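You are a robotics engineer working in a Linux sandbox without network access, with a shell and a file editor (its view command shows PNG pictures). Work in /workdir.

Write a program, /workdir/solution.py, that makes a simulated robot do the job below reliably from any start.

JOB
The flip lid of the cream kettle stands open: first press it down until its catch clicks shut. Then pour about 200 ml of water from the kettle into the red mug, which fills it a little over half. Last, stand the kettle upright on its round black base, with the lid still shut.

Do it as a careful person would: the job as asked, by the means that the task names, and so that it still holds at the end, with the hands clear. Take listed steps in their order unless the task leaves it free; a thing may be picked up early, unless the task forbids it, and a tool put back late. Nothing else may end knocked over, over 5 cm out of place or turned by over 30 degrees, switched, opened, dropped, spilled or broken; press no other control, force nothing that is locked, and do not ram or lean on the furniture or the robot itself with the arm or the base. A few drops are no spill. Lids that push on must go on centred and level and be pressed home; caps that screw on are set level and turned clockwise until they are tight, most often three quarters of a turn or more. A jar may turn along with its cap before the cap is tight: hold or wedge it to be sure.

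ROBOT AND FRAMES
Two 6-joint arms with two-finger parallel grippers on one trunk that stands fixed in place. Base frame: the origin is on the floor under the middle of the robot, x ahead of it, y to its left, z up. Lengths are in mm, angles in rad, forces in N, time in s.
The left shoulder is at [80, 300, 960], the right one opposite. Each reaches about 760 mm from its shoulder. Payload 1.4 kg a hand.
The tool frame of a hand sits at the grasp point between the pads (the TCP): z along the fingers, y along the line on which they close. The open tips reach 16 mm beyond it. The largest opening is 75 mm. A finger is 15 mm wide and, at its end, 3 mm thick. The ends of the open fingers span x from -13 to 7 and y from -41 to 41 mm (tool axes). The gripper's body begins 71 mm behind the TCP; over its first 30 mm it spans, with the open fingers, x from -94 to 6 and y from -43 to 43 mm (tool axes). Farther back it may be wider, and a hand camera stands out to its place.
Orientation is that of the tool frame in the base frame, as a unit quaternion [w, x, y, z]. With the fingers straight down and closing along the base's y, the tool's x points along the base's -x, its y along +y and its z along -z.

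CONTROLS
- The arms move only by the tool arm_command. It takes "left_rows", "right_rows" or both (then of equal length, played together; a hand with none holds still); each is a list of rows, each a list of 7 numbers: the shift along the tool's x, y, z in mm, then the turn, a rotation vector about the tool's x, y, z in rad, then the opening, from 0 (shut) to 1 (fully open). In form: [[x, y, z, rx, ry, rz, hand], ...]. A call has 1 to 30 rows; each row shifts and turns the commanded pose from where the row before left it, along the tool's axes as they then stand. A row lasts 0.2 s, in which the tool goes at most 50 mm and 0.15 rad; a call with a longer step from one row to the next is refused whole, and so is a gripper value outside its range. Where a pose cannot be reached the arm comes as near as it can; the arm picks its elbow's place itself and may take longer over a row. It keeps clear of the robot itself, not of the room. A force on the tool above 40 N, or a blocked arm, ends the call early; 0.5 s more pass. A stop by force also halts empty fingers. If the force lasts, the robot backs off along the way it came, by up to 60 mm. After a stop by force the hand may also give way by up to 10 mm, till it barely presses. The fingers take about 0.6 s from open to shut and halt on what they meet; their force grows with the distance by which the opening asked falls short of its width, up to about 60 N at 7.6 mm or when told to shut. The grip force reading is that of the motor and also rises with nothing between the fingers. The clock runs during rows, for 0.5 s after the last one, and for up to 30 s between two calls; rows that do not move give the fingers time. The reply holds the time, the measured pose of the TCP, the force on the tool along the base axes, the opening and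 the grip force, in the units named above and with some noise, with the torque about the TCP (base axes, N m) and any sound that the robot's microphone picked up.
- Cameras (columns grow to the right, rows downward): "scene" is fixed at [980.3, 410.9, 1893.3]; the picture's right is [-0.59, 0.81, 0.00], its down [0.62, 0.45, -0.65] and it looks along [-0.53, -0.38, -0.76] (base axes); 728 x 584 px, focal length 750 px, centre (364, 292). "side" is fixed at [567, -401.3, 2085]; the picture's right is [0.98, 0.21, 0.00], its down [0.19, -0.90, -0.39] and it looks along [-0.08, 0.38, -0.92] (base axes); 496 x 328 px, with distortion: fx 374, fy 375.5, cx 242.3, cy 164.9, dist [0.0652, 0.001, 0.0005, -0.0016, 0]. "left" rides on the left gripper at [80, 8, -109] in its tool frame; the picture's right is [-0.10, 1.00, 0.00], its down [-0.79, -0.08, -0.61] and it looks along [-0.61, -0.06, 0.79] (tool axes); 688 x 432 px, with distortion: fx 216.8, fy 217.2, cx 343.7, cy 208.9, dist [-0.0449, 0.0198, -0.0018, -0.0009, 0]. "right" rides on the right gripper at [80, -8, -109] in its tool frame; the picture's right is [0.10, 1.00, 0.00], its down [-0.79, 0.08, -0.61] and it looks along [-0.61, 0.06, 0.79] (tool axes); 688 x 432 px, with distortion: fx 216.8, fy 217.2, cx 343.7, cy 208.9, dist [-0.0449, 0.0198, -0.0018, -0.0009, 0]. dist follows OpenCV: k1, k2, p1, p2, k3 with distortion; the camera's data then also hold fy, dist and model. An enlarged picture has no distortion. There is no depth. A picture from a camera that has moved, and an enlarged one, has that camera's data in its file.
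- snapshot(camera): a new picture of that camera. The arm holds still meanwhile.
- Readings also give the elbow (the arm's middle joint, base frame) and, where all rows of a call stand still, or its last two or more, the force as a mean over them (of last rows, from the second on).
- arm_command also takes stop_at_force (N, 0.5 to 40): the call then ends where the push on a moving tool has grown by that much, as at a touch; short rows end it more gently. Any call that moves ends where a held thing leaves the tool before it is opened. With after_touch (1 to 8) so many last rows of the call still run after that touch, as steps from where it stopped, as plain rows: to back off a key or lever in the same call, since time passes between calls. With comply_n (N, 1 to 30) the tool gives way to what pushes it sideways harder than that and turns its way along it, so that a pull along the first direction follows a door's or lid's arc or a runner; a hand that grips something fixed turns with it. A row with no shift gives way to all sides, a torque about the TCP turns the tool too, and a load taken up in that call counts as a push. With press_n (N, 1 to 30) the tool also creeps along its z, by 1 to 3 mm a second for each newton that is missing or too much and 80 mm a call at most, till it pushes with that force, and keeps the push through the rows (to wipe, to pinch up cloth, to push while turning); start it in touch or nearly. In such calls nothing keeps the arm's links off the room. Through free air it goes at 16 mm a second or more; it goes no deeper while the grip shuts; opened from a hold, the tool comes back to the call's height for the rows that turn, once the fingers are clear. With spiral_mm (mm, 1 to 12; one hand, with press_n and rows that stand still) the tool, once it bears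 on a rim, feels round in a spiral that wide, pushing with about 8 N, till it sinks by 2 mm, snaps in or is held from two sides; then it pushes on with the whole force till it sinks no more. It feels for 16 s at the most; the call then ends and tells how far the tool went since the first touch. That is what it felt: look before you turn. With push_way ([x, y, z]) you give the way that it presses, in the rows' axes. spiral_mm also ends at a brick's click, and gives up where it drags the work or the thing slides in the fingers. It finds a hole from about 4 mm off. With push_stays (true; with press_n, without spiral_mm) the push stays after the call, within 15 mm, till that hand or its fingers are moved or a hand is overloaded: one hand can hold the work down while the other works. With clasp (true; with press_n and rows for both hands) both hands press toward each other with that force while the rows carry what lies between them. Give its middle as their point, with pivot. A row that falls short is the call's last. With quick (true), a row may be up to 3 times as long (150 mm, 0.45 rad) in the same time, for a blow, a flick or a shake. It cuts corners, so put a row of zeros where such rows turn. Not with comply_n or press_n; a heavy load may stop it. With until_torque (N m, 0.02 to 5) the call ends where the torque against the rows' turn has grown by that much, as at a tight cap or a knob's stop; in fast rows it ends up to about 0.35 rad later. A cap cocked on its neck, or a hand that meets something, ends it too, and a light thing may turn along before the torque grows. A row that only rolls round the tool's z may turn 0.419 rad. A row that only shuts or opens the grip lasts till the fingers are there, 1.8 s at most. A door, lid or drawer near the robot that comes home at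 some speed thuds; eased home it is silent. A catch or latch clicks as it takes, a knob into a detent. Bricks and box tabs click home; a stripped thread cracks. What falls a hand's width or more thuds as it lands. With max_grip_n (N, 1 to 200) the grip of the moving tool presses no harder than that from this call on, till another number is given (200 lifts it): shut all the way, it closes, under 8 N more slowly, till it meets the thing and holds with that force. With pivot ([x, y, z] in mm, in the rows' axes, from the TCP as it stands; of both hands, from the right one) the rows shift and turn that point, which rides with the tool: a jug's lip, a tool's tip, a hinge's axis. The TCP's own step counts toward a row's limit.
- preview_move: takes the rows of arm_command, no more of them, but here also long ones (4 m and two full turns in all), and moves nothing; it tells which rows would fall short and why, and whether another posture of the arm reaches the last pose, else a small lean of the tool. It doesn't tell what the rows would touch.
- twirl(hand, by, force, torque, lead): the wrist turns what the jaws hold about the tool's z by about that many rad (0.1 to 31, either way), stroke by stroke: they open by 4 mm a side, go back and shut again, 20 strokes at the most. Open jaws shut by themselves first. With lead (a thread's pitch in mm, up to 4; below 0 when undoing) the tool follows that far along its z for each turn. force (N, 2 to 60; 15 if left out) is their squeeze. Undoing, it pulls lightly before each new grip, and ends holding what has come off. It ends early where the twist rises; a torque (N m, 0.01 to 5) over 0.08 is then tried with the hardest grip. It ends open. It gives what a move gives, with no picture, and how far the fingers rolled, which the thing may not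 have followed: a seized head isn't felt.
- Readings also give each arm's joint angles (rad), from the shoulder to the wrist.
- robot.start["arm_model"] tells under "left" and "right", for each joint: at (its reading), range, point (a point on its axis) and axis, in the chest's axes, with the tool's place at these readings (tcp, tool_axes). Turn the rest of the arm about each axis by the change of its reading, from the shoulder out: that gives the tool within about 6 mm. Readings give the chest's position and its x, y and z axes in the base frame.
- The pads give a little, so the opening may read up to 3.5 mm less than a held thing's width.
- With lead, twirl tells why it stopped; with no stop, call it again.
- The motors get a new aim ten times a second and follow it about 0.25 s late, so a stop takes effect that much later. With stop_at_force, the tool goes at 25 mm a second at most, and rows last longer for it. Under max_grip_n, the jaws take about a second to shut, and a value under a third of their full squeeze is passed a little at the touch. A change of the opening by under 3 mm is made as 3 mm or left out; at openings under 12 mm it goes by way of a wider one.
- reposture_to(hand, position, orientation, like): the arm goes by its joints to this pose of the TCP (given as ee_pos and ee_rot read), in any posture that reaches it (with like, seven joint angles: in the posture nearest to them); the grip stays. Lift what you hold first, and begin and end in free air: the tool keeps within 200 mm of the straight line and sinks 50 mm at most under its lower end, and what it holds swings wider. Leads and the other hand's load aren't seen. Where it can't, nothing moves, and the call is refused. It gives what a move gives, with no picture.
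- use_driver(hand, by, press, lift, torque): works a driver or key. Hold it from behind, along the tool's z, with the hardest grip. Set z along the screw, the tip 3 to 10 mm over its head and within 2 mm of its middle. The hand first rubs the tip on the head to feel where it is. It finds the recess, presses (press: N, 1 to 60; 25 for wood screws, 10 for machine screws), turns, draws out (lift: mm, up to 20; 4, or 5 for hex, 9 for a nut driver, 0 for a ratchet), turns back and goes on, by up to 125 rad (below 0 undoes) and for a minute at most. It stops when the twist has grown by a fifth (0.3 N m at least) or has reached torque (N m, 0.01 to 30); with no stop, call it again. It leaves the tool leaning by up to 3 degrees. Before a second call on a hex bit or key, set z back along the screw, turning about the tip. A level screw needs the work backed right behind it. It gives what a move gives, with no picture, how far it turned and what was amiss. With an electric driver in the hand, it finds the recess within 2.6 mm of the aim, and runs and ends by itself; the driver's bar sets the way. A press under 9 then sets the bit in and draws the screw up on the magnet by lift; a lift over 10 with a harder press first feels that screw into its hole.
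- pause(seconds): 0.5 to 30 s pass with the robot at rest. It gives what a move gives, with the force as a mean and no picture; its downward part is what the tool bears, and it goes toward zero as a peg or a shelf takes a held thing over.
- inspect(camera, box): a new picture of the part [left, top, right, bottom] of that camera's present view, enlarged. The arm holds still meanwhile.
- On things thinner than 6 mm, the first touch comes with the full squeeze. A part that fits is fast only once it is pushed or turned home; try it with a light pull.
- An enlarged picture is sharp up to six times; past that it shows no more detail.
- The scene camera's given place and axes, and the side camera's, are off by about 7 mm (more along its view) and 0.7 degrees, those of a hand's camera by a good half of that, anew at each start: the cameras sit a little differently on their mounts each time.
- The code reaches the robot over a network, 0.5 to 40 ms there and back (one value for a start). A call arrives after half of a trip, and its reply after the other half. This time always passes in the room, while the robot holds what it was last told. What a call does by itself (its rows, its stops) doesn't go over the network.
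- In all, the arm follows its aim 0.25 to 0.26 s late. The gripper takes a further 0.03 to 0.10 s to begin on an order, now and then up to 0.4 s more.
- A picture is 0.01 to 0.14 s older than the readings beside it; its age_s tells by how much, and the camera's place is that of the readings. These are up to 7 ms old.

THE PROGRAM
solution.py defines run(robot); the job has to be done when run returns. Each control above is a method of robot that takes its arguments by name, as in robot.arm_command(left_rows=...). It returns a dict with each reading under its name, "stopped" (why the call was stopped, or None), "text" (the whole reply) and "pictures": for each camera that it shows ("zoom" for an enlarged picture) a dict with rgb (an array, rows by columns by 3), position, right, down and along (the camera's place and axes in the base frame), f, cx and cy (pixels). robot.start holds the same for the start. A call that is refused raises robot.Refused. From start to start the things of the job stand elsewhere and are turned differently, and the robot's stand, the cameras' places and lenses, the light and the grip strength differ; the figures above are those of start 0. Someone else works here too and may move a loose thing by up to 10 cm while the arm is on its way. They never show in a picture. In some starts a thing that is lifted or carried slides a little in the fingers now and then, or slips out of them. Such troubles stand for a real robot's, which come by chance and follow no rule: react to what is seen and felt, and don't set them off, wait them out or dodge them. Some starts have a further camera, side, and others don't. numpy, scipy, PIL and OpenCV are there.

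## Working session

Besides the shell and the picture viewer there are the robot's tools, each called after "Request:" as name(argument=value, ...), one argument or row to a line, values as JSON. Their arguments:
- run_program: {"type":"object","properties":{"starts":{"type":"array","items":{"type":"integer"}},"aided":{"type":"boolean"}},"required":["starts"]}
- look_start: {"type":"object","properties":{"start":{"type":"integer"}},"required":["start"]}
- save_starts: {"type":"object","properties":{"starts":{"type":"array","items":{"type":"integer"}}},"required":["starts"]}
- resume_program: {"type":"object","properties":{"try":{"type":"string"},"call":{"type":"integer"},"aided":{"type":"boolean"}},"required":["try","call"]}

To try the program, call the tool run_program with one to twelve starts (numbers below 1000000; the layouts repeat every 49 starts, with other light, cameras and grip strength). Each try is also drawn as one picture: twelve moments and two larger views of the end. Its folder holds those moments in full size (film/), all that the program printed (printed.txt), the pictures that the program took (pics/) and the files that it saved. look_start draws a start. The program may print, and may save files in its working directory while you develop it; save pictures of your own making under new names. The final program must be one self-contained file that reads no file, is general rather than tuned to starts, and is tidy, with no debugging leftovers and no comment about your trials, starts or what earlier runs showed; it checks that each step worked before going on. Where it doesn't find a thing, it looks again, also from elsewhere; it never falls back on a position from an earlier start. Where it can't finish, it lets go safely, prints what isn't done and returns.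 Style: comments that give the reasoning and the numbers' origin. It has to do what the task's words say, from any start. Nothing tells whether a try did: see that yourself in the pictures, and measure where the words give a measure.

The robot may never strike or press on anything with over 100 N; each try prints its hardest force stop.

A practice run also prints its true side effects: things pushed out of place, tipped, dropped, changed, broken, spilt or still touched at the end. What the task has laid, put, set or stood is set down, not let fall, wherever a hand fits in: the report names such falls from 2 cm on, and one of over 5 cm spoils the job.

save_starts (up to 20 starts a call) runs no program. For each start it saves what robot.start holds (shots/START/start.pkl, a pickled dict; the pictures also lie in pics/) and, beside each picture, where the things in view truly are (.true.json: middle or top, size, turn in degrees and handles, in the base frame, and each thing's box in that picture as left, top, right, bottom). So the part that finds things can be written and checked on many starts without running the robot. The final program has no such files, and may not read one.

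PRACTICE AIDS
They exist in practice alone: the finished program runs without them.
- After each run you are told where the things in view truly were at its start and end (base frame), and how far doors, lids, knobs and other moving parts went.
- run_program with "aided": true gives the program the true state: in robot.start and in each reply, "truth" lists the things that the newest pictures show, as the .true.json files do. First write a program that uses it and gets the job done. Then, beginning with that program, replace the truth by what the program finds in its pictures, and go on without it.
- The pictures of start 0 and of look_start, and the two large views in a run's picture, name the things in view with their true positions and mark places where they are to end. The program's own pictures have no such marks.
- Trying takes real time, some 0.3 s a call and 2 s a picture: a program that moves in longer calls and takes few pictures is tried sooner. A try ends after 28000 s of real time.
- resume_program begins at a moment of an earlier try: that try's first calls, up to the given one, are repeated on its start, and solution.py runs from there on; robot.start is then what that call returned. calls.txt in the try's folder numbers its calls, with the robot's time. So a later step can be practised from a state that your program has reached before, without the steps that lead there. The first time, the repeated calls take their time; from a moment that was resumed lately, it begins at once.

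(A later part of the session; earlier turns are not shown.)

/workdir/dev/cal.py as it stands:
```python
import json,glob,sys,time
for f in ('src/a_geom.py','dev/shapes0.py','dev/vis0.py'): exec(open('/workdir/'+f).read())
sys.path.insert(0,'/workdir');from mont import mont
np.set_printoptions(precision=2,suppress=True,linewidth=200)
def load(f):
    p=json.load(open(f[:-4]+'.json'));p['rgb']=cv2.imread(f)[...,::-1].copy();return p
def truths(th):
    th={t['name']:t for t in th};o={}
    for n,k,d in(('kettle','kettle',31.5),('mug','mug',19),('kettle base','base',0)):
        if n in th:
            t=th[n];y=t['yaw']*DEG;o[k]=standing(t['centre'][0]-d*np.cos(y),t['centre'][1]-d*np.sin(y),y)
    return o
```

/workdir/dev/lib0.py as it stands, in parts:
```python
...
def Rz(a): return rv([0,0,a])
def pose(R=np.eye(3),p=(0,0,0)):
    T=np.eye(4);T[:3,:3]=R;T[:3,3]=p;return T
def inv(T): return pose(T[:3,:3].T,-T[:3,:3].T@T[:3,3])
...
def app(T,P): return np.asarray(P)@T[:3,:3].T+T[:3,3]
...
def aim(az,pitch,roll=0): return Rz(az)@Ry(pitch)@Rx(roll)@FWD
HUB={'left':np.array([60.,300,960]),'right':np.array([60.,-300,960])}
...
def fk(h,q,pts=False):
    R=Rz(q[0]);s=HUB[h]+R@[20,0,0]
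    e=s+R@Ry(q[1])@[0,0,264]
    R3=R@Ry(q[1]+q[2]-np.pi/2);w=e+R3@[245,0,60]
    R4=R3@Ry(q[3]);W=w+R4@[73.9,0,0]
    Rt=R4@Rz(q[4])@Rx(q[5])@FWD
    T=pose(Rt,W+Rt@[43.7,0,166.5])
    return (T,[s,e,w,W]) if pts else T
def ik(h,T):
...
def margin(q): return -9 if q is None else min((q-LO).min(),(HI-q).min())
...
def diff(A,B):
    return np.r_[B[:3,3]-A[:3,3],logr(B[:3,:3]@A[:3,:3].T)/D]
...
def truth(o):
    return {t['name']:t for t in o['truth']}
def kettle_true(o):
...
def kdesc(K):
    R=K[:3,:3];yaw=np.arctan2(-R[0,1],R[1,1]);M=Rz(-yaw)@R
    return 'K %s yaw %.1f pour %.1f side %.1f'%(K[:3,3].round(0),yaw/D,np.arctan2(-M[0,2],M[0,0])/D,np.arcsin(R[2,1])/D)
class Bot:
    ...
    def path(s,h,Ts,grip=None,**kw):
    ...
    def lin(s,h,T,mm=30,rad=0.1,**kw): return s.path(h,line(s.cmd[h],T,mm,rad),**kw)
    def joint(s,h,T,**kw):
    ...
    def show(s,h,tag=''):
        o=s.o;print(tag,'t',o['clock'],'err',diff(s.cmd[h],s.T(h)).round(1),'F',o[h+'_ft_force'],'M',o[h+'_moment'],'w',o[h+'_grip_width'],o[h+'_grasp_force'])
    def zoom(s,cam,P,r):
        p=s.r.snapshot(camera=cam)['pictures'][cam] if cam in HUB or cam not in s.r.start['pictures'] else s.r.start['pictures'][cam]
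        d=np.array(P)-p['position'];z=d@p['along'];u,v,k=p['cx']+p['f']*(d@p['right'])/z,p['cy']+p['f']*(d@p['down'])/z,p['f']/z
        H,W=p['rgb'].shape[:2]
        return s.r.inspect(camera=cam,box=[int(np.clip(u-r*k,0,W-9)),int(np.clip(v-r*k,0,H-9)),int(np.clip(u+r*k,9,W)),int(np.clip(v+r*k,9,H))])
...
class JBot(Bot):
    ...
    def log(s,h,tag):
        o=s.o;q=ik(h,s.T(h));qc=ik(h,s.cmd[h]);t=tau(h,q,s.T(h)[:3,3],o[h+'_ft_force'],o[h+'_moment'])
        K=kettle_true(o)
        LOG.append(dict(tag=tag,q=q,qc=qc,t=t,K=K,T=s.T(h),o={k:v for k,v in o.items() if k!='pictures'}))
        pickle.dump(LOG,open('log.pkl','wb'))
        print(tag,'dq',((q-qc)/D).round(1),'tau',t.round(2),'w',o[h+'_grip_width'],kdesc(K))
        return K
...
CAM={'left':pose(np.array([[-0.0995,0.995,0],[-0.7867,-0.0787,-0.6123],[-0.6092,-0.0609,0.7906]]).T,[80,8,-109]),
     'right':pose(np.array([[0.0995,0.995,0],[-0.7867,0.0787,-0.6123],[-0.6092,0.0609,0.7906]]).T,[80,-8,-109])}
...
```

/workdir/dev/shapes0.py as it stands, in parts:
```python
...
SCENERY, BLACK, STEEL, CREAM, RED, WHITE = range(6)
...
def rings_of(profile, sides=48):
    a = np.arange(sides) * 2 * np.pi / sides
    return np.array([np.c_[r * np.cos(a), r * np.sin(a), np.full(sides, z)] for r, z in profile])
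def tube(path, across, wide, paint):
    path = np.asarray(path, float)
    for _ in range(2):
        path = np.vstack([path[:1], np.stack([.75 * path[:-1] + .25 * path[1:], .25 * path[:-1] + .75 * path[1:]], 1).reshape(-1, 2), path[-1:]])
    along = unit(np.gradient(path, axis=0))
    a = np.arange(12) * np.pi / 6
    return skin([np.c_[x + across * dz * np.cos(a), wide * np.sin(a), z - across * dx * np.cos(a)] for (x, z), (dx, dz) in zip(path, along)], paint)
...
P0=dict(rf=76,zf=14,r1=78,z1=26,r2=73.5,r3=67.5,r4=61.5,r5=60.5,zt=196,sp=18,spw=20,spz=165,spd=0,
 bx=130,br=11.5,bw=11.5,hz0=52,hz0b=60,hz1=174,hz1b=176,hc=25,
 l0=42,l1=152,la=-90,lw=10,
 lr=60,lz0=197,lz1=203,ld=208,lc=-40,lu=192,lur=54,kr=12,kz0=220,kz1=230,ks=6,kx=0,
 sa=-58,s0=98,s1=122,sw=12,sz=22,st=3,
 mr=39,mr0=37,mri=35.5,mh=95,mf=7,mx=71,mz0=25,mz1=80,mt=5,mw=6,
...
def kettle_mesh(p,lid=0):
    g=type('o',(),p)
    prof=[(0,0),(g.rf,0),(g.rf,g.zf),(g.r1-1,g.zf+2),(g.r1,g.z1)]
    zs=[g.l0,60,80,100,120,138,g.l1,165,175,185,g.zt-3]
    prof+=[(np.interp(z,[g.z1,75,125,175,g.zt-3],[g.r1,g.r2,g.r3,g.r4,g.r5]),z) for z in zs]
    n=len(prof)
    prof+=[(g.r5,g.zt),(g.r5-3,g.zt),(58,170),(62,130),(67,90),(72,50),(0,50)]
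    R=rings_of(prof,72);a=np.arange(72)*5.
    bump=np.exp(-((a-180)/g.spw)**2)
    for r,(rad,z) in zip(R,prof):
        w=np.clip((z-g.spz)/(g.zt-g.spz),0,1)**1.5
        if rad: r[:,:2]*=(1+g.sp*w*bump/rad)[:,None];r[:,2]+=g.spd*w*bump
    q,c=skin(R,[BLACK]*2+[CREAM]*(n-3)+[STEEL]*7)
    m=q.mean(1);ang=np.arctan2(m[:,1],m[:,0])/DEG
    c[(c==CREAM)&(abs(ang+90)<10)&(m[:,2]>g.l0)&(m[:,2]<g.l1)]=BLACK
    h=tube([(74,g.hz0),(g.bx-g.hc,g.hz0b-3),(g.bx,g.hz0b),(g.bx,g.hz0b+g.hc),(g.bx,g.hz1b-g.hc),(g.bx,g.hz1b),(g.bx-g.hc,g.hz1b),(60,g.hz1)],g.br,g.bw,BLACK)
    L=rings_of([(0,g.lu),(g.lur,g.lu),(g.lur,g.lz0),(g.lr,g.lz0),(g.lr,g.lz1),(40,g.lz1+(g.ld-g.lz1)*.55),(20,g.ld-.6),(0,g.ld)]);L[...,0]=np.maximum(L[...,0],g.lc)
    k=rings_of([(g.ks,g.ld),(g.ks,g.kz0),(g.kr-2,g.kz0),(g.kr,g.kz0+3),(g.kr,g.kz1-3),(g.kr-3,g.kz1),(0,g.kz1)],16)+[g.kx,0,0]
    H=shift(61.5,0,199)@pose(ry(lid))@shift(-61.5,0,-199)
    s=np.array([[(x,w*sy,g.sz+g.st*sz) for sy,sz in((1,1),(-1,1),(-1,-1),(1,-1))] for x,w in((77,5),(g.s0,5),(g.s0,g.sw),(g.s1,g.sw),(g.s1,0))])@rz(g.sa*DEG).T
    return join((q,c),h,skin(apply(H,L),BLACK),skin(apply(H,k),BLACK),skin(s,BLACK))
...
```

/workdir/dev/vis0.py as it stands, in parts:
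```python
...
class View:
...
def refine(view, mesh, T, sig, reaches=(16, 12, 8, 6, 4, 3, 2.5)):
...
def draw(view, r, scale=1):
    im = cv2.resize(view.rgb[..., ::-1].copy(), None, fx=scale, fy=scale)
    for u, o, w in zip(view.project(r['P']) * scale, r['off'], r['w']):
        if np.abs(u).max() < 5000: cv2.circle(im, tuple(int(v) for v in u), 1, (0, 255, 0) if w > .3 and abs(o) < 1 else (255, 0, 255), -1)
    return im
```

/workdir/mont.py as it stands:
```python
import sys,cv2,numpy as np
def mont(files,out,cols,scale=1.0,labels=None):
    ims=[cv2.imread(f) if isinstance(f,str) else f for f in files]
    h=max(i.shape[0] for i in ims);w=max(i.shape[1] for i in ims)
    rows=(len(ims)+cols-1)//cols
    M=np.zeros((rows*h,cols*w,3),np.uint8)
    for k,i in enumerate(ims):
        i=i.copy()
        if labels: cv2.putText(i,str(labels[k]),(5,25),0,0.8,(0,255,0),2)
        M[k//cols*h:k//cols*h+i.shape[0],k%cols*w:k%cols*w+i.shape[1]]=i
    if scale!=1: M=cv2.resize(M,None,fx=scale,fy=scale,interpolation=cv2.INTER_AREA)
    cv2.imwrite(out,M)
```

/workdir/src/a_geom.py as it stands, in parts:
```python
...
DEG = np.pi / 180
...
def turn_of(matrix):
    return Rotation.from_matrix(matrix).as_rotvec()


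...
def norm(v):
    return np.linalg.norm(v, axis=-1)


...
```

View /workdir/v/a.png

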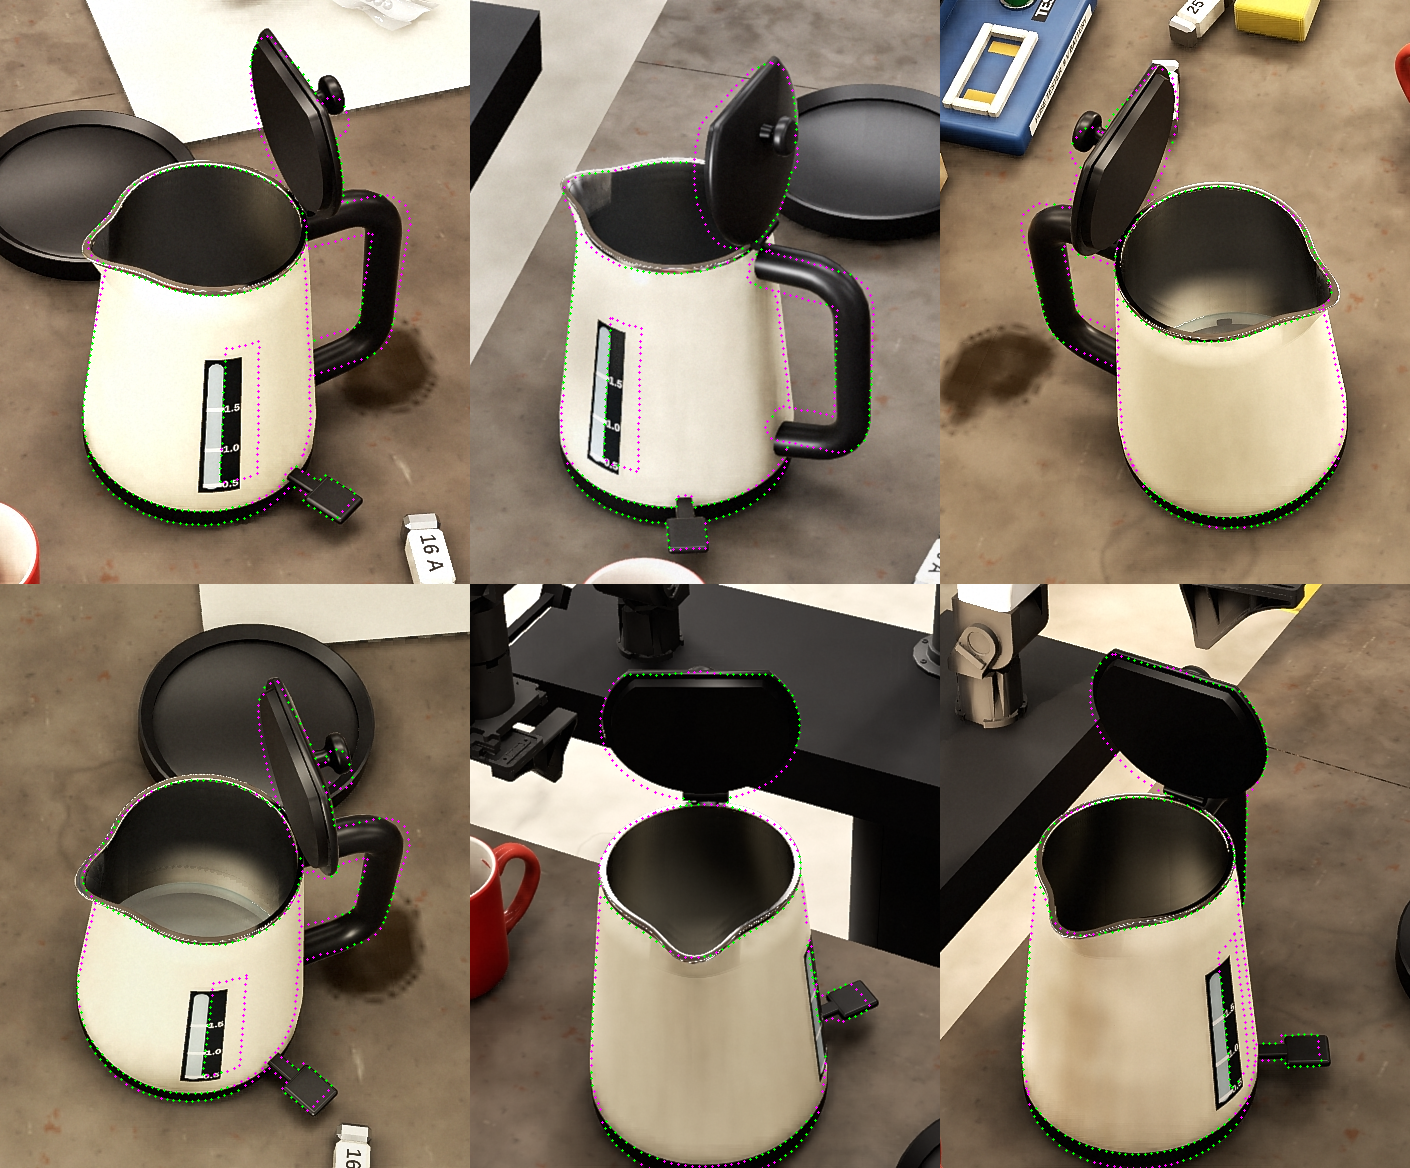

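```bash
cd /workdir && python - <<'EOF'
s=open('dev/shapes0.py').read()
s=s.replace("""    R=rings_of(prof,72);a=np.arange(72)*5.
""","""    a=np.interp(np.arange(72),[0,36,50,54,72],[0,180,360+g.la-g.lw,360+g.la+g.lw,360])
    R=np.array([np.c_[r*np.cos(a*DEG),r*np.sin(a*DEG),np.full(72,z)] for r,z in prof])
""").replace("(abs(ang+90)<10)","(abs(ang-g.la)<g.lw)").replace("L[...,0]=np.maximum(L[...,0],g.lc)","L[...,0]=np.maximum(L[...,0]+g.lx,g.lc)")
s=s.replace("l0=42,l1=152,la=-90,lw=10","l0=38,l1=143,la=-101,lw=10,lx=-1,hc2=30").replace("kx=0","kx=-10").replace("lr=60","lr=58").replace("120,138,g.l1","115,130,g.l1")
s=s.replace("h=tube([(74,g.hz0),(g.bx-g.hc,g.hz0b-3),(g.bx,g.hz0b),(g.bx,g.hz0b+g.hc),(g.bx,g.hz1b-g.hc),(g.bx,g.hz1b),(g.bx-g.hc,g.hz1b),(60,g.hz1)],g.br,g.bw,BLACK)",
"h=tube([(74,g.hz0),(g.hx0,g.hz0b),(g.bx0,g.hc),(g.bx,g.hc2),(g.hx1,g.hz1b),(60,g.hz1)],g.br,g.bw,BLACK)")
s=s.replace("hz0=52,hz0b=60,hz1=174,hz1b=176,hc=25","hz0=48,hz0b=54,hz1=180,hz1b=180,hc=72,hx0=118,hx1=120,bx0=128").replace("hc2=30","hc2=155").replace("bx=130,br=11.5,bw=11.5","bx=131,br=10,bw=12")
open('dev/shapes0.py','w').write(s)
EOF
cat >> dev/cal.py <<'EOF'
def calibrate(items,build,p,free,its=((6,),(5,),(4,),(3,),(3,),(2.5,),(2,),(2,)),sp=3.):
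    """items: list of [view,T,sig,arg]"""
    p=dict(p);p0=dict(p)
    for reaches in its:
        n=len(free);H=np.eye(n)/sp**2;b=np.array([p0[k]-p[k] for k in free])/sp**2;res=[]
        cache={}
        for it in items:
            v,T,sig,arg=it[:4]
            if arg not in cache:
                m=build(p,*arg);cache[arg]=m,np.stack([(build({**p,k:p[k]+.05},*arg)[0].mean(1)-m[0].mean(1))/.05 for k in free],2)
            m,dm=cache[arg]
            it[1],r=refine(v,m,T,sig,reaches);res.append(r)
            Js=np.einsum('ni,nik->nk',r['n'],dm[r['face']]);w=r['w']/(1+(r['off']/(reaches[-1]/3))**2)
            J=r['J'];A=J.T@(J*w[:,None])+np.diag(1/sig**2);B=J.T@(Js*w[:,None])
            H+=Js.T@(Js*w[:,None])-B.T@np.linalg.solve(A,B);b+=Js.T@(w*r['off'])-B.T@np.linalg.solve(A,J.T@(w*r['off']))
        d=np.clip(np.linalg.solve(H,b),-3,3)
        for k,x in zip(free,d):p[k]=round(float(p[k]+x),2)
        print(np.round([((r['w']>.3)&(abs(r['off'])<.7)).sum()/r['seen'].sum() for r in res],2))
    return p,res
EOF
cat > t.py <<'EOF'
exec(open('dev/cal.py').read())
items=[]
for s in (3,5,21,30,15,31):
  tr=truths(json.load(open(f'runs/005_start{s}/truth.json')))
  for n in (1,4):
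    v=View(load(f'runs/005_start{s}/pics/00{n}_zoom.png'));sig=np.array([10,10,10,.01,.01,.02])
    T,r=refine(v,kettle_mesh(P0,82*DEG),tr['kettle'],sig*2,(24,20,16,12,8,6,4,3))
    items.append([v,T,sig,(81.8*DEG,),tr['kettle']])
free='rf zf z1 r2 r3 r4 r5 sp spw spz spd bx0 br bw hz0 hz0b hz1 hz1b hc hc2 hx0 hx1 l0 l1 la lw lx lr lz0 lz1 ld lc lu lur kr kz0 kz1 ks kx sa s0 s1 sw sz'.split()
p,res=calibrate(items,kettle_mesh,P0,free)
print({k:p[k] for k in free});json.dump(p,open('dev/p1.json','w'))
for it in items: print(it[1][:3,3]-it[4][:3,3],turn_of(it[1][:3,:3]@it[4][:3,:3].T)/DEG)
mont([draw(it[0],r)[:,130:600] for it,r in list(zip(items,res))[0:6:2]],'v/a.png',3,1)
EOF
python t.py
```

```text
[0.44 0.41 0.42 0.35 0.42 0.5  0.4  0.46 0.43 0.36 0.64 0.43]
[0.56 0.54 0.47 0.5  0.44 0.65 0.49 0.51 0.52 0.48 0.61 0.62]
[0.61 0.61 0.49 0.52 0.53 0.66 0.59 0.58 0.5  0.6  0.55 0.65]
[0.63 0.62 0.57 0.47 0.6  0.64 0.63 0.56 0.6  0.61 0.61 0.67]
[0.63 0.63 0.59 0.47 0.61 0.67 0.62 0.54 0.58 0.59 0.58 0.7 ]
[0.68 0.65 0.58 0.53 0.61 0.62 0.65 0.58 0.62 0.63 0.64 0.71]
[0.69 0.63 0.65 0.49 0.62 0.66 0.63 0.6  0.65 0.61 0.66 0.7 ]
[0.72 0.64 0.65 0.5  0.65 0.61 0.67 0.6  0.67 0.62 0.66 0.67]
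{'rf': 76.67, 'zf': 23.21, 'z1': 19.04, 'r2': 74.98, 'r3': 67.52, 'r4': 63.23, 'r5': 57.92, 'sp': 16.68, 'spw': 18.77, 'spz': 164.57, 'spd': 2.83, 'bx0': 126.41, 'br': 10.84, 'bw': 11.26, 'hz0': 39.37, 'hz0b': 50.86, 'hz1': 178.65, 'hz1b': 185.32, 'hc': 72.87, 'hc2': 149.55, 'hx0': 121.05, 'hx1': 109.08, 'l0': 36.88, 'l1': 147.14, 'la': -102.41, 'lw': 9.88, 'lx': -1.98, 'lr': 57.7, 'lz0': 198.49, 'lz1': 202.66, 'ld': 206.39, 'lc': -40.58, 'lu': 194.39, 'lur': 54.32, 'kr': 11.93, 'kz0': 219.14, 'kz1': 227.43, 'ks': 5.42, 'kx': -15.29, 'sa': -59.94, 's0': 100.32, 's1': 125.31, 'sw': 12.23, 'sz': 24.57}
[14.69  6.26  8.04] [-0.21 -0.6   0.16]
[ 0.81  0.03 -0.3 ] [-0.28 -0.03 -1.39]
[ 8.22  7.64 -1.91] [-0.56 -0.77  0.63]
[  1.94   3.09 -12.5 ] [-0.01 -0.07  0.61]
[-0.29  1.03  0.47] [ 0.34  0.2  -0.46]
[  7.15  -0.98 -11.63] [-0.01 -0.44  0.48]
[  8.61  -3.35 -10.21] [-0.73 -0.18 -0.56]
[ -1.16   5.41 -11.33] [ 0.36 -0.14 -0.59]
[10.7   4.61 -3.69] [ 0.02 -0.54  0.06]
[  5.86  -3.1  -10.76] [-0.25  0.37  0.3 ]
[-7.51 -7.66 -6.48] [-0.94  0.3   0.23]
[-2.27 -9.14 -7.19] [-0.31  0.06 -0.42]
```

```bash
cd /workdir && cat > dev/e10.py <<'EOF'
def run(robot):
    b=JBot(robot);h='right'
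    K=kettle_true(b.o);print(kdesc(K));TR=[]
    def shot(cam,P,r):
        b.zoom(cam,P,r);TR.append(b.o['truth']);json.dump(TR,open('truths.json','w'))
    for s in HUB: b.joint(s,fk(s,np.array([0,-0.5,1.3,1.0,0,0])))
    def tip(phi,az,r=72,lat=-28):
        p=np.array([61.5-r*np.cos(phi),lat,199+r*np.sin(phi)])
        return K@pose(aim(az,12*D),p)@pose(p=[3,0,-16])
    T=tip(130*D,50*D);print(margin(ik(h,T)),ik(h,T)/D)
    b.joint(h,T@pose(p=[0,0,-90]),grip=0);b.lin(h,T)
    for a in range(120,20,-20):
        b.path(h,[tip((a+10)*D,50*D),tip(a*D,50*D)]);b.o=robot.pause(seconds=0.5);print(a,truth(b.o)['kettle lid']['now'],kdesc(kettle_true(b.o)),'click' in b.o['text'])
    b.lin(h,pose(p=[0,0,40])@b.cmd[h]@pose(p=[0,0,-40]))
    def knob(K,az): return pose(aim(az,25*D),app(K,[-15,0,222]))@pose(p=[2,0,4])
    K=kettle_true(b.o)
    T=knob(K,75*D);print(ik(h,T)/D)
    b.joint(h,pose(p=[0,0,45])@T,grip=0.8);b.lin(h,T,mm=15);b.show(h,'at knob')
    shot('scene',app(K,[0,0,210]),80)
    b.path(h,[T],grip=0);b.show(h,'pinch');shot('scene',app(K,[0,0,210]),80)
    G=inv(K)@T
    for a in range(-20,-101,-20):
        b.path(h,[K@pose(Rz((a+d)*D))@G for d in (15,10,5,0)]);b.log(h,'spin %d'%a)
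    b.path(h,[b.cmd[h]],grip=0.8);b.lin(h,pose(p=[0,0,60])@b.cmd[h]);K=b.log(h,'free')
    b.joint(h,fk(h,np.array([0,-0.5,1.3,1.0,0,0])))
    c=app(K,[0,0,110])
    shot('scene',c,150);shot('side',c,150)
    for s,az,d,z,roll in(('left',-40,330,1090,0),('left',-70,330,1100,0),('left',-10,330,1200,0),('right',50,330,1100,0),('right',10,330,1160,0),('right',75,300,1120,0)):
        R=aim((az+(50 if s=='left' else -50)*(1 if abs(az)>30 else -1))*D,10*D);cp=np.r_[c[:2]-d*np.array([np.cos(az*D),np.sin(az*D)]),z]
        T=pose(R,cp-R@CAM[s][:3,3]);print(s,az,margin(ik(s,T)),T[:3,3])
        if margin(ik(s,T))<0: continue
        b.joint(s,T,grip=0);shot(s,c,170)
EOF
cat dev/lib0.py dev/e10.py > solution.py
```

```text
(no output)
```

Request:
run_program(
  starts=[3],
  aided=true,
)

```text
start 3: the program crashed; ended at 6 s after 2 calls; force stops 0; side effects: none; picture: runs/017_start3/film.png
truly, at the start (base frame, mm): kettle lid middle [655.0, -59.0, 1186.0], turned to 81.8 degrees (shut 0.0, open 82.0); kettle middle [633.0, -61.0, 1028.0], turned 5.0 degrees; mug middle [426.0, -212.0, 977.0], turned -83.0 degrees; kettle base middle [585.0, 187.0, 942.0], turned 48.0 degrees; battery pack middle [542.0, 594.0, 966.0], turned 138.0 degrees; assembly bench third drawer middle [556.0, 200.0, 762.0], slid to 0.0 (shut 0.0, open 379.0); cordless drill pack right latch middle [575.0, 571.0, 1000.0], turned to -0.0 degrees (shut 0.0, open 8.0); bench sponge middle [650.0, -450.0, 945.0]; assembly bench fourth drawer middle [556.0, -400.0, 762.0], slid to 0.0 (shut 0.0, open 379.0)
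truly, at the end (base frame, mm): kettle lid middle [655.0, -59.0, 1186.0], turned to 81.8 degrees (shut 0.0, open 82.0); kettle middle [633.0, -61.0, 1028.0], turned 5.0 degrees; mug middle [426.0, -212.0, 977.0], turned -83.0 degrees; kettle base middle [585.0, 187.0, 942.0], turned 48.0 degrees
truly, parts that move: kettle lid turns from 0 (shut) to 82 (open) degrees: 81.8 at the start, 81.8 to 81.8 on the way, 81.8 at the end; assembly bench third drawer slides from 0 (shut) to 379 (open) mm: 0 at the start, 0 to 0 on the way, 0 at the end; cordless drill pack right latch turns from 0 (shut) to 8 (open) degrees: -0 at the start, -0 to -0 on the way, -0 at the end; assembly bench fourth drawer slides from 0 (shut) to 379 (open) mm: 0 at the start, 0 to 0 on the way, 0 at the end
K [602. -63. 930.] yaw 4.5 pour -0.0 side 0.1
Traceback (most recent call last):
  File "solution.py", line 165, in run
    T=tip(130*D,50*D);print(margin(ik(h,T)),ik(h,T)/D)
                                            ~~~~~~~^~
TypeError: unsupported operand type(s) for /: 'NoneType' and 'float'
```

```bash
cd /workdir && sed -i 's/r=72,lat=-28/r=62,lat=-36/; s/aim(az,12\*D)/aim(az,5*D)/; s/tip(130\*D,50\*D)/tip(120*D,48*D)/; s/range(120,20,-20)/range(100,20,-20)/; s/,50\*D)/,48*D)/g' dev/e10.py && cat dev/lib0.py dev/e10.py > solution.py && python - <<'EOF'
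exec(open('/workdir/dev/lib0.py').read())
K=pose(Rz(4.5*D),[602,-63,930])
for phi in (120,130):
  for r,lat in((62,-36),(62,-28)):
    p=np.array([61.5-r*np.cos(phi*D),lat,199+r*np.sin(phi*D)])
    q=ik('right',K@pose(aim(48*D,5*D),p)@pose(p=[3,0,-16]));print(phi,lat,None if q is None else q/D)
EOF
```

```text
120 -36 None
120 -28 None
130 -36 None
130 -28 None
```

```bash
cd /workdir && cat > dev/layouts.py <<'EOF'
import json,glob,numpy as np
def layouts():
    L={}
    for s in range(39):
        th={}
        for f in sorted(glob.glob(f'/workdir/shots/{s}/pics/*.true.json')):
            for t in json.load(open(f))['things']: th.setdefault(t['name'],t)
        o={}
        for n,k,d in(('kettle','kettle',31.5),('mug','mug',19),('kettle base','base',0)):
            t=th[n];y=np.radians(t['yaw']);o[k]=(t['centre'][0]-d*np.cos(y),t['centre'][1]-d*np.sin(y),y)
        L[s]=o
    return L
EOF
python - <<'EOF'
exec(open('/workdir/dev/lib0.py').read());exec(open('/workdir/dev/layouts.py').read())
def spare(h,T):
    best=-99
    for d in range(-60,120,5):
        u=T[:3,3]-HUB[h];u[2]=0;u/=np.linalg.norm(u)
        q=ik(h,pose(p=d*u)@T)
        if margin(q)>0.1: best=d
    return best
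for s,o in layouts().items():
    x,y,a=o['kettle']
    if abs(a)>70*D: continue
    K=pose(Rz(a),[x,y,930]);out=[]
    for beta in (35,45,60):
      for roll,pitch in((0,0),(90,0),(90,-10)):
        best=-99
        for h in HUB:
          for sd in(1,-1):
            back=22+22/np.tan(beta*D)
            T=K@pose(aim(sd*beta*D,pitch*D,sd*roll*D),[55+back,-sd*36,260])@pose(p=[-3,0,-16]);best=max(best,spare(h,T))
        out.append(best)
    top=[]
    for roll,pitch in((0,0),(90,0),(90,10)):
        top.append(max(spare(h,K@pose(aim(b*D,pitch*D,roll*D),[48,0,320])@pose(p=[0,0,6])) for h in HUB for b in range(-60,61,10)))
    print(s,round(x),round(y),round(a/D),out,top)
print(aim(0,0,90*D)[:,0])
EOF
```

```text
3 602 -64 5 [5, 5, 25, -5, 0, 15, -25, -30, -10] [5, 45, 10]
5 463 -177 -11 [115, 115, 115, 115, 115, 115, 115, 115, 115] [115, 115, 115]
8 470 -108 -1 [115, 115, 115, 115, 115, 115, 115, 110, 115] [115, 115, 115]
12 618 -110 -7 [25, 30, 45, 15, 15, 35, -5, -20, 0] [10, 50, 15]
21 568 -33 -9 [60, 75, 95, 60, 70, 85, 45, 40, 55] [30, 70, 35]
23 588 -66 -7 [45, 55, 75, 40, 45, 60, 20, 10, 30] [25, 65, 30]
24 443 -117 39 [115, 115, 115, 115, 115, 115, 115, 115, 115] [115, 115, 115]
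25 564 -12 67 [65, 115, 115, 90, 115, 115, 115, 115, 115] [25, 65, 30]
27 528 -107 8 [75, 75, 90, 65, 60, 75, 35, 40, 60] [90, 115, 95]
28 525 -63 -13 [115, 115, 115, 115, 115, 115, 105, 100, 115] [85, 115, 90]
30 613 -121 13 [-20, -5, 10, -30, -10, 10, -35, -25, -10] [15, 55, 20]
[ 0.  1. -0.]
```

```bash
cd /workdir && python - <<'EOF'
s=open('dev/e10.py').read()
a=s.index("    def tip(phi");b=s.index("    def knob")
s=s[:a]+'''    def tip(phi,r=88,az=20*D):
        p=np.array([61.5-r*np.cos(phi),0,199+r*np.sin(phi)])
        return K@pose(aim(az,4*D,45*D),p)@pose(p=[-7,0,8])
    T=tip(84*D,120);print(margin(ik(h,T)),ik(h,T)/D)
    b.joint(h,T@pose(p=[0,0,-90]),grip=0);b.lin(h,T);b.show(h,'above')
    for a in range(80,10,-10):
        b.path(h,[tip((a+5)*D),tip(a*D)]);c='click' in b.o['text'];b.o=robot.pause(seconds=0.5);print(a,truth(b.o)['kettle lid']['now'],kdesc(kettle_true(b.o)),c,'click' in b.o['text'],diff(b.cmd[h],b.T(h)))
        if a in(80,60): shot('scene',app(K,[0,0,260]),100)
    b.lin(h,pose(p=[0,0,40])@b.cmd[h]@pose(p=[0,0,-40]))
'''+s[b:]
open('dev/e10.py','w').write(s)
EOF
cat dev/lib0.py dev/e10.py > solution.py
```

```text
(no output)
```

Request:
run_program(
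  starts=[3],
  aided=true,
)

```text
start 3: the program crashed; ended at 6 s after 2 calls; force stops 0; side effects: none; picture: runs/018_start3/film.png
truly, at the start (base frame, mm): kettle lid middle [655.0, -59.0, 1186.0], turned to 81.8 degrees (shut 0.0, open 82.0); kettle middle [633.0, -61.0, 1028.0], turned 5.0 degrees; mug middle [426.0, -212.0, 977.0], turned -83.0 degrees; kettle base middle [585.0, 187.0, 942.0], turned 48.0 degrees; battery pack middle [542.0, 594.0, 966.0], turned 138.0 degrees; assembly bench third drawer middle [556.0, 200.0, 762.0], slid to 0.0 (shut 0.0, open 379.0); cordless drill pack right latch middle [575.0, 571.0, 1000.0], turned to -0.0 degrees (shut 0.0, open 8.0); bench sponge middle [650.0, -450.0, 945.0]; assembly bench fourth drawer middle [556.0, -400.0, 762.0], slid to 0.0 (shut 0.0, open 379.0)
truly, at the end (base frame, mm): kettle lid middle [655.0, -59.0, 1186.0], turned to 81.8 degrees (shut 0.0, open 82.0); kettle middle [633.0, -61.0, 1028.0], turned 5.0 degrees; mug middle [426.0, -212.0, 977.0], turned -83.0 degrees; kettle base middle [585.0, 187.0, 942.0], turned 48.0 degrees
truly, parts that move: kettle lid turns from 0 (shut) to 82 (open) degrees: 81.8 at the start, 81.8 to 81.8 on the way, 81.8 at the end; assembly bench third drawer slides from 0 (shut) to 379 (open) mm: 0 at the start, 0 to 0 on the way, 0 at the end; cordless drill pack right latch turns from 0 (shut) to 8 (open) degrees: -0 at the start, -0 to -0 on the way, -0 at the end; assembly bench fourth drawer slides from 0 (shut) to 379 (open) mm: 0 at the start, 0 to 0 on the way, 0 at the end
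K [602. -63. 930.] yaw 4.5 pour -0.0 side 0.1
Traceback (most recent call last):
  File "solution.py", line 165, in run
    T=tip(84*D,120);print(margin(ik(h,T)),ik(h,T)/D)
                                          ~~~~~~~^~
TypeError: unsupported operand type(s) for /: 'NoneType' and 'float'
```

```bash
cd /workdir && sed -i 's/aim(az,4\*D,45\*D)/aim(az,0*D,60*D)/; s/az=20\*D/az=17*D/; s/p=\[-7,0,8\]/p=[-7,0,4]/' dev/e10.py && cat dev/lib0.py dev/e10.py > solution.py && python - <<'EOF'
exec(open('/workdir/dev/lib0.py').read())
K=pose(Rz(4.5*D),[602,-63,930])
def tip(phi,r=88,az=17*D):
        p=np.array([61.5-r*np.cos(phi),0,199+r*np.sin(phi)])
        return K@pose(aim(az,0*D,60*D),p)@pose(p=[-7,0,4])
print(ik('right',tip(84*D,120))/D)
def knob(K,az): return pose(aim(az,25*D),app(K,[-15,0,222]))@pose(p=[2,0,4])
for az in(75,60,20,-25): 
    for dz in (0,45):
        q=ik('right',pose(p=[0,0,dz])@knob(K,az*D));print(az,dz,None if q is None else q/D)
EOF
```

```text
[17.13 34.58 46.73  8.69  4.37 60.  ]
75 0 None
75 45 None
60 0 None
60 45 None
20 0 [25.29 29.4  51.05 34.64 -4.8   2.24]
20 45 None
-25 0 None
-25 45 None
```

```bash
cd /workdir && sed -i 's/aim(az,25\*D),app/aim(az,7*D),app/; s/T=knob(K,75\*D)/T=knob(K,60*D)/; s/range(-20,-101,-20)/range(-20,-81,-20)/; s/pose(p=\[0,0,45\])@T,grip=0.8/pose(p=[0,0,30])@T,grip=0.8/; s/pose(p=\[0,0,60\])@b.cmd/pose(p=[0,0,30])@b.cmd/' dev/e10.py && cat dev/lib0.py dev/e10.py > solution.py && python - <<'EOF'
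exec(open('/workdir/dev/lib0.py').read())
K=pose(Rz(4.5*D),[602,-63,930])
def knob(K,az): return pose(aim(az,7*D),app(K,[-15,0,222]))@pose(p=[2,0,4])
for az in(75,60,20,-20): 
    for dz in (0,30):
        q=ik('right',pose(p=[0,0,dz])@knob(K,az*D));print(az,dz,None if q is None else q/D)
EOF
```

```text
75 0 [  9.9   36.97  52.33  16.95  64.19 -14.71]
75 30 [  9.9   41.15  37.99  27.12  64.19 -14.71]
60 0 [12.62 26.27 70.74  3.27 46.91 -7.54]
60 30 [12.62 27.78 61.56 10.94 46.91 -7.54]
20 0 [25.63 16.81 84.79 -4.56 -5.58  0.69]
20 30 [25.63 17.51 77.02  2.51 -5.58  0.69]
-20 0 [ 37.26  31.35  62.34   9.1  -56.6   10.73]
-20 30 [ 37.26  33.69  51.6   17.5  -56.6   10.73]
```

Request:
run_program(
  starts=[3],
  aided=true,
)

```text
start 3: the program ran to its end; ended at 53 s after 53 calls; force stops 0; side effects: none; picture: runs/019_start3/film.png
truly, at the start (base frame, mm): kettle lid middle [655.0, -59.0, 1186.0], turned to 81.8 degrees (shut 0.0, open 82.0); kettle middle [633.0, -61.0, 1028.0], turned 5.0 degrees; mug middle [426.0, -212.0, 977.0], turned -83.0 degrees; kettle base middle [585.0, 187.0, 942.0], turned 48.0 degrees; battery pack middle [542.0, 594.0, 966.0], turned 138.0 degrees; assembly bench third drawer middle [556.0, 200.0, 762.0], slid to 0.0 (shut 0.0, open 379.0); cordless drill pack right latch middle [575.0, 571.0, 1000.0], turned to -0.0 degrees (shut 0.0, open 8.0); bench sponge middle [650.0, -450.0, 945.0]; assembly bench fourth drawer middle [556.0, -400.0, 762.0], slid to 0.0 (shut 0.0, open 379.0)
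truly, at the end (base frame, mm): kettle lid middle [599.0, -57.0, 1129.0], turned to -0.0 degrees (shut 0.0, open 82.0); kettle middle [607.0, -84.0, 1028.0], turned -73.0 degrees; mug middle [426.0, -212.0, 977.0], turned -83.0 degrees; kettle base middle [585.0, 187.0, 942.0], turned 48.0 degrees; cartridge fuse middle [710.0, -310.0, 941.0], turned -74.0 degrees; cartridge fuse middle [710.0, -210.0, 941.0], turned -100.0 degrees; cartridge fuse middle [710.0, -410.0, 941.0], turned -106.0 degrees; bench sponge middle [650.0, -450.0, 945.0]; kettle switch middle [522.0, -135.0, 952.0], turned to 0.0 degrees (shut 0.0, open 14.0); fuse tester test button middle [855.0, -375.0, 962.0], slid to -0.0 (shut 0.0, open 5.0); fuse tester middle [880.0, -320.0, 980.0], turned -90.0 degrees; drilling jig clamp middle [918.0, -180.0, 983.0], turned to -0.0 degrees (shut 0.0, open 90.0); flange jig left bolt middle [850.0, -510.0, 970.0], turned to 0.0 degrees (shut 0.0, open 720.0); flange jig front bolt middle [800.0, -560.0, 970.0], turned to 0.0 degrees (shut 0.0, open 720.0); drilling jig wing screw middle [978.0, -180.0, 1000.0], turned to 0.0 degrees (shut 0.0, open 1440.0); drilling jig clamp foot middle [978.0, -180.0, 969.0], slid to 0.0 (shut 0.0, open 5.0)
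truly, parts that move: kettle lid turns from 0 (shut) to 82 (open) degrees: 81.8 at the start, -0 to 81.8 on the way, -0 at the end; assembly bench third drawer slides from 0 (shut) to 379 (open) mm: 0 at the start, 0 to 0 on the way, 0 at the end; cordless drill pack right latch turns from 0 (shut) to 8 (open) degrees: -0 at the start, -0 to -0 on the way, -0 at the end; assembly bench fourth drawer slides from 0 (shut) to 379 (open) mm: 0 at the start, 0 to 0 on the way, 0 at the end; kettle switch turns from 0 (shut) to 14 (open) degrees: 0 at the start, 0 to 0 on the way, 0 at the end; drilling jig clamp turns from 0 (shut) to 90 (open) degrees: -0 at the start, -0 to -0 on the way, -0 at the end; drilling jig wing screw turns from 0 (shut) to 1440 (open) degrees: 0 at the start, 0 to 0 on the way, 0 at the end; fuse tester test button slides from 0 (shut) to 5 (open) mm: -0 at the start, -0 to -0 on the way, -0 at the end
K [602. -63. 930.] yaw 4.5 pour -0.0 side 0.1
0.5224462957168605 [17.05 34.36 47.12  8.51  4.41 60.07]
above t 9.6 err [-0.9 -3.7  6.1 -0.  -0.7 -0. ] F [-11.5, -3.3, -7.2] M [0.02, -0.13, 0.02] w 0.0 44.0
80 79.8 K [602. -63. 930.] yaw 4.5 pour -0.0 side 0.1 False False [-3.14 -3.92 37.84  1.8  -5.76 -0.07]
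70 71.4 K [602. -63. 930.] yaw 4.5 pour -0.0 side 0.1 False False [-3.16 -3.67 37.71  1.91 -5.71  0.04]
60 62.6 K [602. -63. 930.] yaw 4.5 pour -0.0 side 0.1 False False [-3.9  -3.8  37.79  1.98 -5.73  0.11]
50 54.5 K [602. -63. 930.] yaw 4.5 pour -0.0 side 0.1 False False [-3.87 -3.83 38.59  2.09 -5.68  0.22]
40 46.1 K [602. -63. 930.] yaw 4.5 pour -0.0 side 0.1 False False [-4.86 -3.8  39.94  2.14 -5.75  0.19]
30 -0.0 K [602. -63. 930.] yaw 4.5 pour -0.0 side 0.1 False True [-3.58 -0.23 17.    1.17 -2.03  0.5 ]
20 -0.0 K [602. -63. 930.] yaw 4.5 pour -0.0 side 0.1 False False [ 1.08 -0.64 18.    1.4  -2.67  0.22]
[12.55 26.16 70.9   3.24 46.99 -7.56]
at knob t 27.8 err [ 2.1  1.5  6.   0.5 -0.8 -0.3] F [8.1, 2.8, 5.0] M [0.03, 0.22, -0.11] w 59.7 0.0
pinch t 28.9 err [ 0.3  2.7  5.8  0.5 -1.   0.8] F [0.4, 0.3, 1.0] M [0.04, -0.11, -0.13] w 21.1 56.9
spin -20 dq [-0.1  0.3 -0.7 -1.1  2.6  0.2] tau [-0.39 -0.74 -1.71 -1.05 -0.15 -0.1 ] w 21.1 K [598. -59. 930.] yaw -12.6 pour 0.1 side -0.1
spin -40 dq [-0.  -0.1 -0.  -1.7  2.1  0.6] tau [ 0.07 -0.99 -2.21 -1.23  0.26  0.08] w 21.1 K [596. -57. 930.] yaw -32.9 pour 0.1 side -0.1
spin -60 dq [-0.1 -1.1  1.3 -1.9  2.4  0.7] tau [-0.2  -2.23 -0.07  0.24 -0.32  0.03] w 21.1 K [595. -55. 930.] yaw -52.5 pour 0.0 side 0.1
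spin -80 dq [-0.  -1.2  1.8 -2.6  2.   0.3] tau [-2.03 -3.15 -0.05  0.85 -1.5  -0.34] w 21.1 K [598. -54. 930.] yaw -72.6 pour 0.1 side -0.0
free dq [-0.1 -1.4  2.2 -1.7  0.5  0.1] tau [-2.47  0.02  1.74  1.73 -1.59 -0.38] w 59.9 K [598. -54. 930.] yaw -72.6 pour 0.1 side -0.0
left -40 0.8212240646524438 [ 465.56  171.64 1149.86]
left -70 1.2307055098572008 [ 595.89  207.46 1159.86]
left -10 0.9535371984693422 [ 326.27 -105.34 1259.86]
right 50 1.1431221467861177 [ 506.68 -298.45 1159.86]
right 10 1.2069580677943594 [ 326.27   -1.96 1219.86]
right 75 0.9281109011370898 [ 626.42 -284.94 1179.86]
```

```bash
cd /workdir && cat runs/019_start3/printed.txt | cut -c1-200
```

```text
K [602. -63. 930.] yaw 4.5 pour -0.0 side 0.1
0.5224462957168605 [17.05 34.36 47.12  8.51  4.41 60.07]
above t 9.6 err [-0.9 -3.7  6.1 -0.  -0.7 -0. ] F [-11.5, -3.3, -7.2] M [0.02, -0.13, 0.02] w 0.0 44.0
80 79.8 K [602. -63. 930.] yaw 4.5 pour -0.0 side 0.1 False False [-3.14 -3.92 37.84  1.8  -5.76 -0.07]
70 71.4 K [602. -63. 930.] yaw 4.5 pour -0.0 side 0.1 False False [-3.16 -3.67 37.71  1.91 -5.71  0.04]
60 62.6 K [602. -63. 930.] yaw 4.5 pour -0.0 side 0.1 False False [-3.9  -3.8  37.79  1.98 -5.73  0.11]
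50 54.5 K [602. -63. 930.] yaw 4.5 pour -0.0 side 0.1 False False [-3.87 -3.83 38.59  2.09 -5.68  0.22]
40 46.1 K [602. -63. 930.] yaw 4.5 pour -0.0 side 0.1 False False [-4.86 -3.8  39.94  2.14 -5.75  0.19]
30 -0.0 K [602. -63. 930.] yaw 4.5 pour -0.0 side 0.1 False True [-3.58 -0.23 17.    1.17 -2.03  0.5 ]
20 -0.0 K [602. -63. 930.] yaw 4.5 pour -0.0 side 0.1 False False [ 1.08 -0.64 18.    1.4  -2.67  0.22]
[12.55 26.16 70.9   3.24 46.99 -7.56]
at knob t 27.8 err [ 2.1  1.5  6.   0.5 -0.8 -0.3] F [8.1, 2.8, 5.0] M [0.03, 0.22, -0.11] w 59.7 0.0
pinch t 28.9 err [ 0.3  2.7  5.8  0.5 -1.   0.8] F [0.4, 0.3, 1.0] M [0.04, -0.11, -0.13] w 21.1 56.9
spin -20 dq [-0.1  0.3 -0.7 -1.1  2.6  0.2] tau [-0.39 -0.74 -1.71 -1.05 -0.15 -0.1 ] w 21.1 K [598. -59. 930.] yaw -12.6 pour 0.1 side -0.1
spin -40 dq [-0.  -0.1 -0.  -1.7  2.1  0.6] tau [ 0.07 -0.99 -2.21 -1.23  0.26  0.08] w 21.1 K [596. -57. 930.] yaw -32.9 pour 0.1 side -0.1
spin -60 dq [-0.1 -1.1  1.3 -1.9  2.4  0.7] tau [-0.2  -2.23 -0.07  0.24 -0.32  0.03] w 21.1 K [595. -55. 930.] yaw -52.5 pour 0.0 side 0.1
spin -80 dq [-0.  -1.2  1.8 -2.6  2.   0.3] tau [-2.03 -3.15 -0.05  0.85 -1.5  -0.34] w 21.1 K [598. -54. 930.] yaw -72.6 pour 0.1 side -0.0
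free dq [-0.1 -1.4  2.2 -1.7  0.5  0.1] tau [-2.47  0.02  1.74  1.73 -1.59 -0.38] w 59.9 K [598. -54. 930.] yaw -72.6 pour 0.1 side -0.0
left -40 0.8212240646524438 [ 465.56  171.64 1149.86]
left -70 1.2307055098572008 [ 595.89  207.46 1159.86]
left -10 0.9535371984693422 [ 326.27 -105.34 1259.86]
right 50 1.1431221467861177 [ 506.68 -298.45 1159.86]
right 10 1.2069580677943594 [ 326.27   -1.96 1219.86]
right 75 0.9281109011370898 [ 626.42 -284.94 1179.86]
```

```bash
cd /workdir
ls runs/019_start3/pics | grep png | tr '\n' ' '; python -c "
from mont import mont;import glob
f=sorted(glob.glob('runs/019_start3/pics/*zoom.png'));print(f)
mont(f,'v/a.png',4,0.62)"
```

```text
000_left.png 000_right.png 000_scene.png 000_side.png 009_zoom.png 014_zoom.png 028_zoom.png 031_zoom.png 040_zoom.png 041_zoom.png 044_left.png 045_zoom.png 047_left.png 048_zoom.png 050_left.png 051_zoom.png 054_right.png 055_zoom.png 057_right.png 058_zoom.png 061_right.png 062_zoom.png ['runs/019_start3/pics/009_zoom.png', 'runs/019_start3/pics/014_zoom.png', 'runs/019_start3/pics/028_zoom.png', 'runs/019_start3/pics/031_zoom.png', 'runs/019_start3/pics/040_zoom.png', 'runs/019_start3/pics/041_zoom.png', 'runs/019_start3/pics/045_zoom.png', 'runs/019_start3/pics/048_zoom.png', 'runs/019_start3/pics/051_zoom.png', 'runs/019_start3/pics/055_zoom.png', 'runs/019_start3/pics/058_zoom.png', 'runs/019_start3/pics/062_zoom.png']
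```

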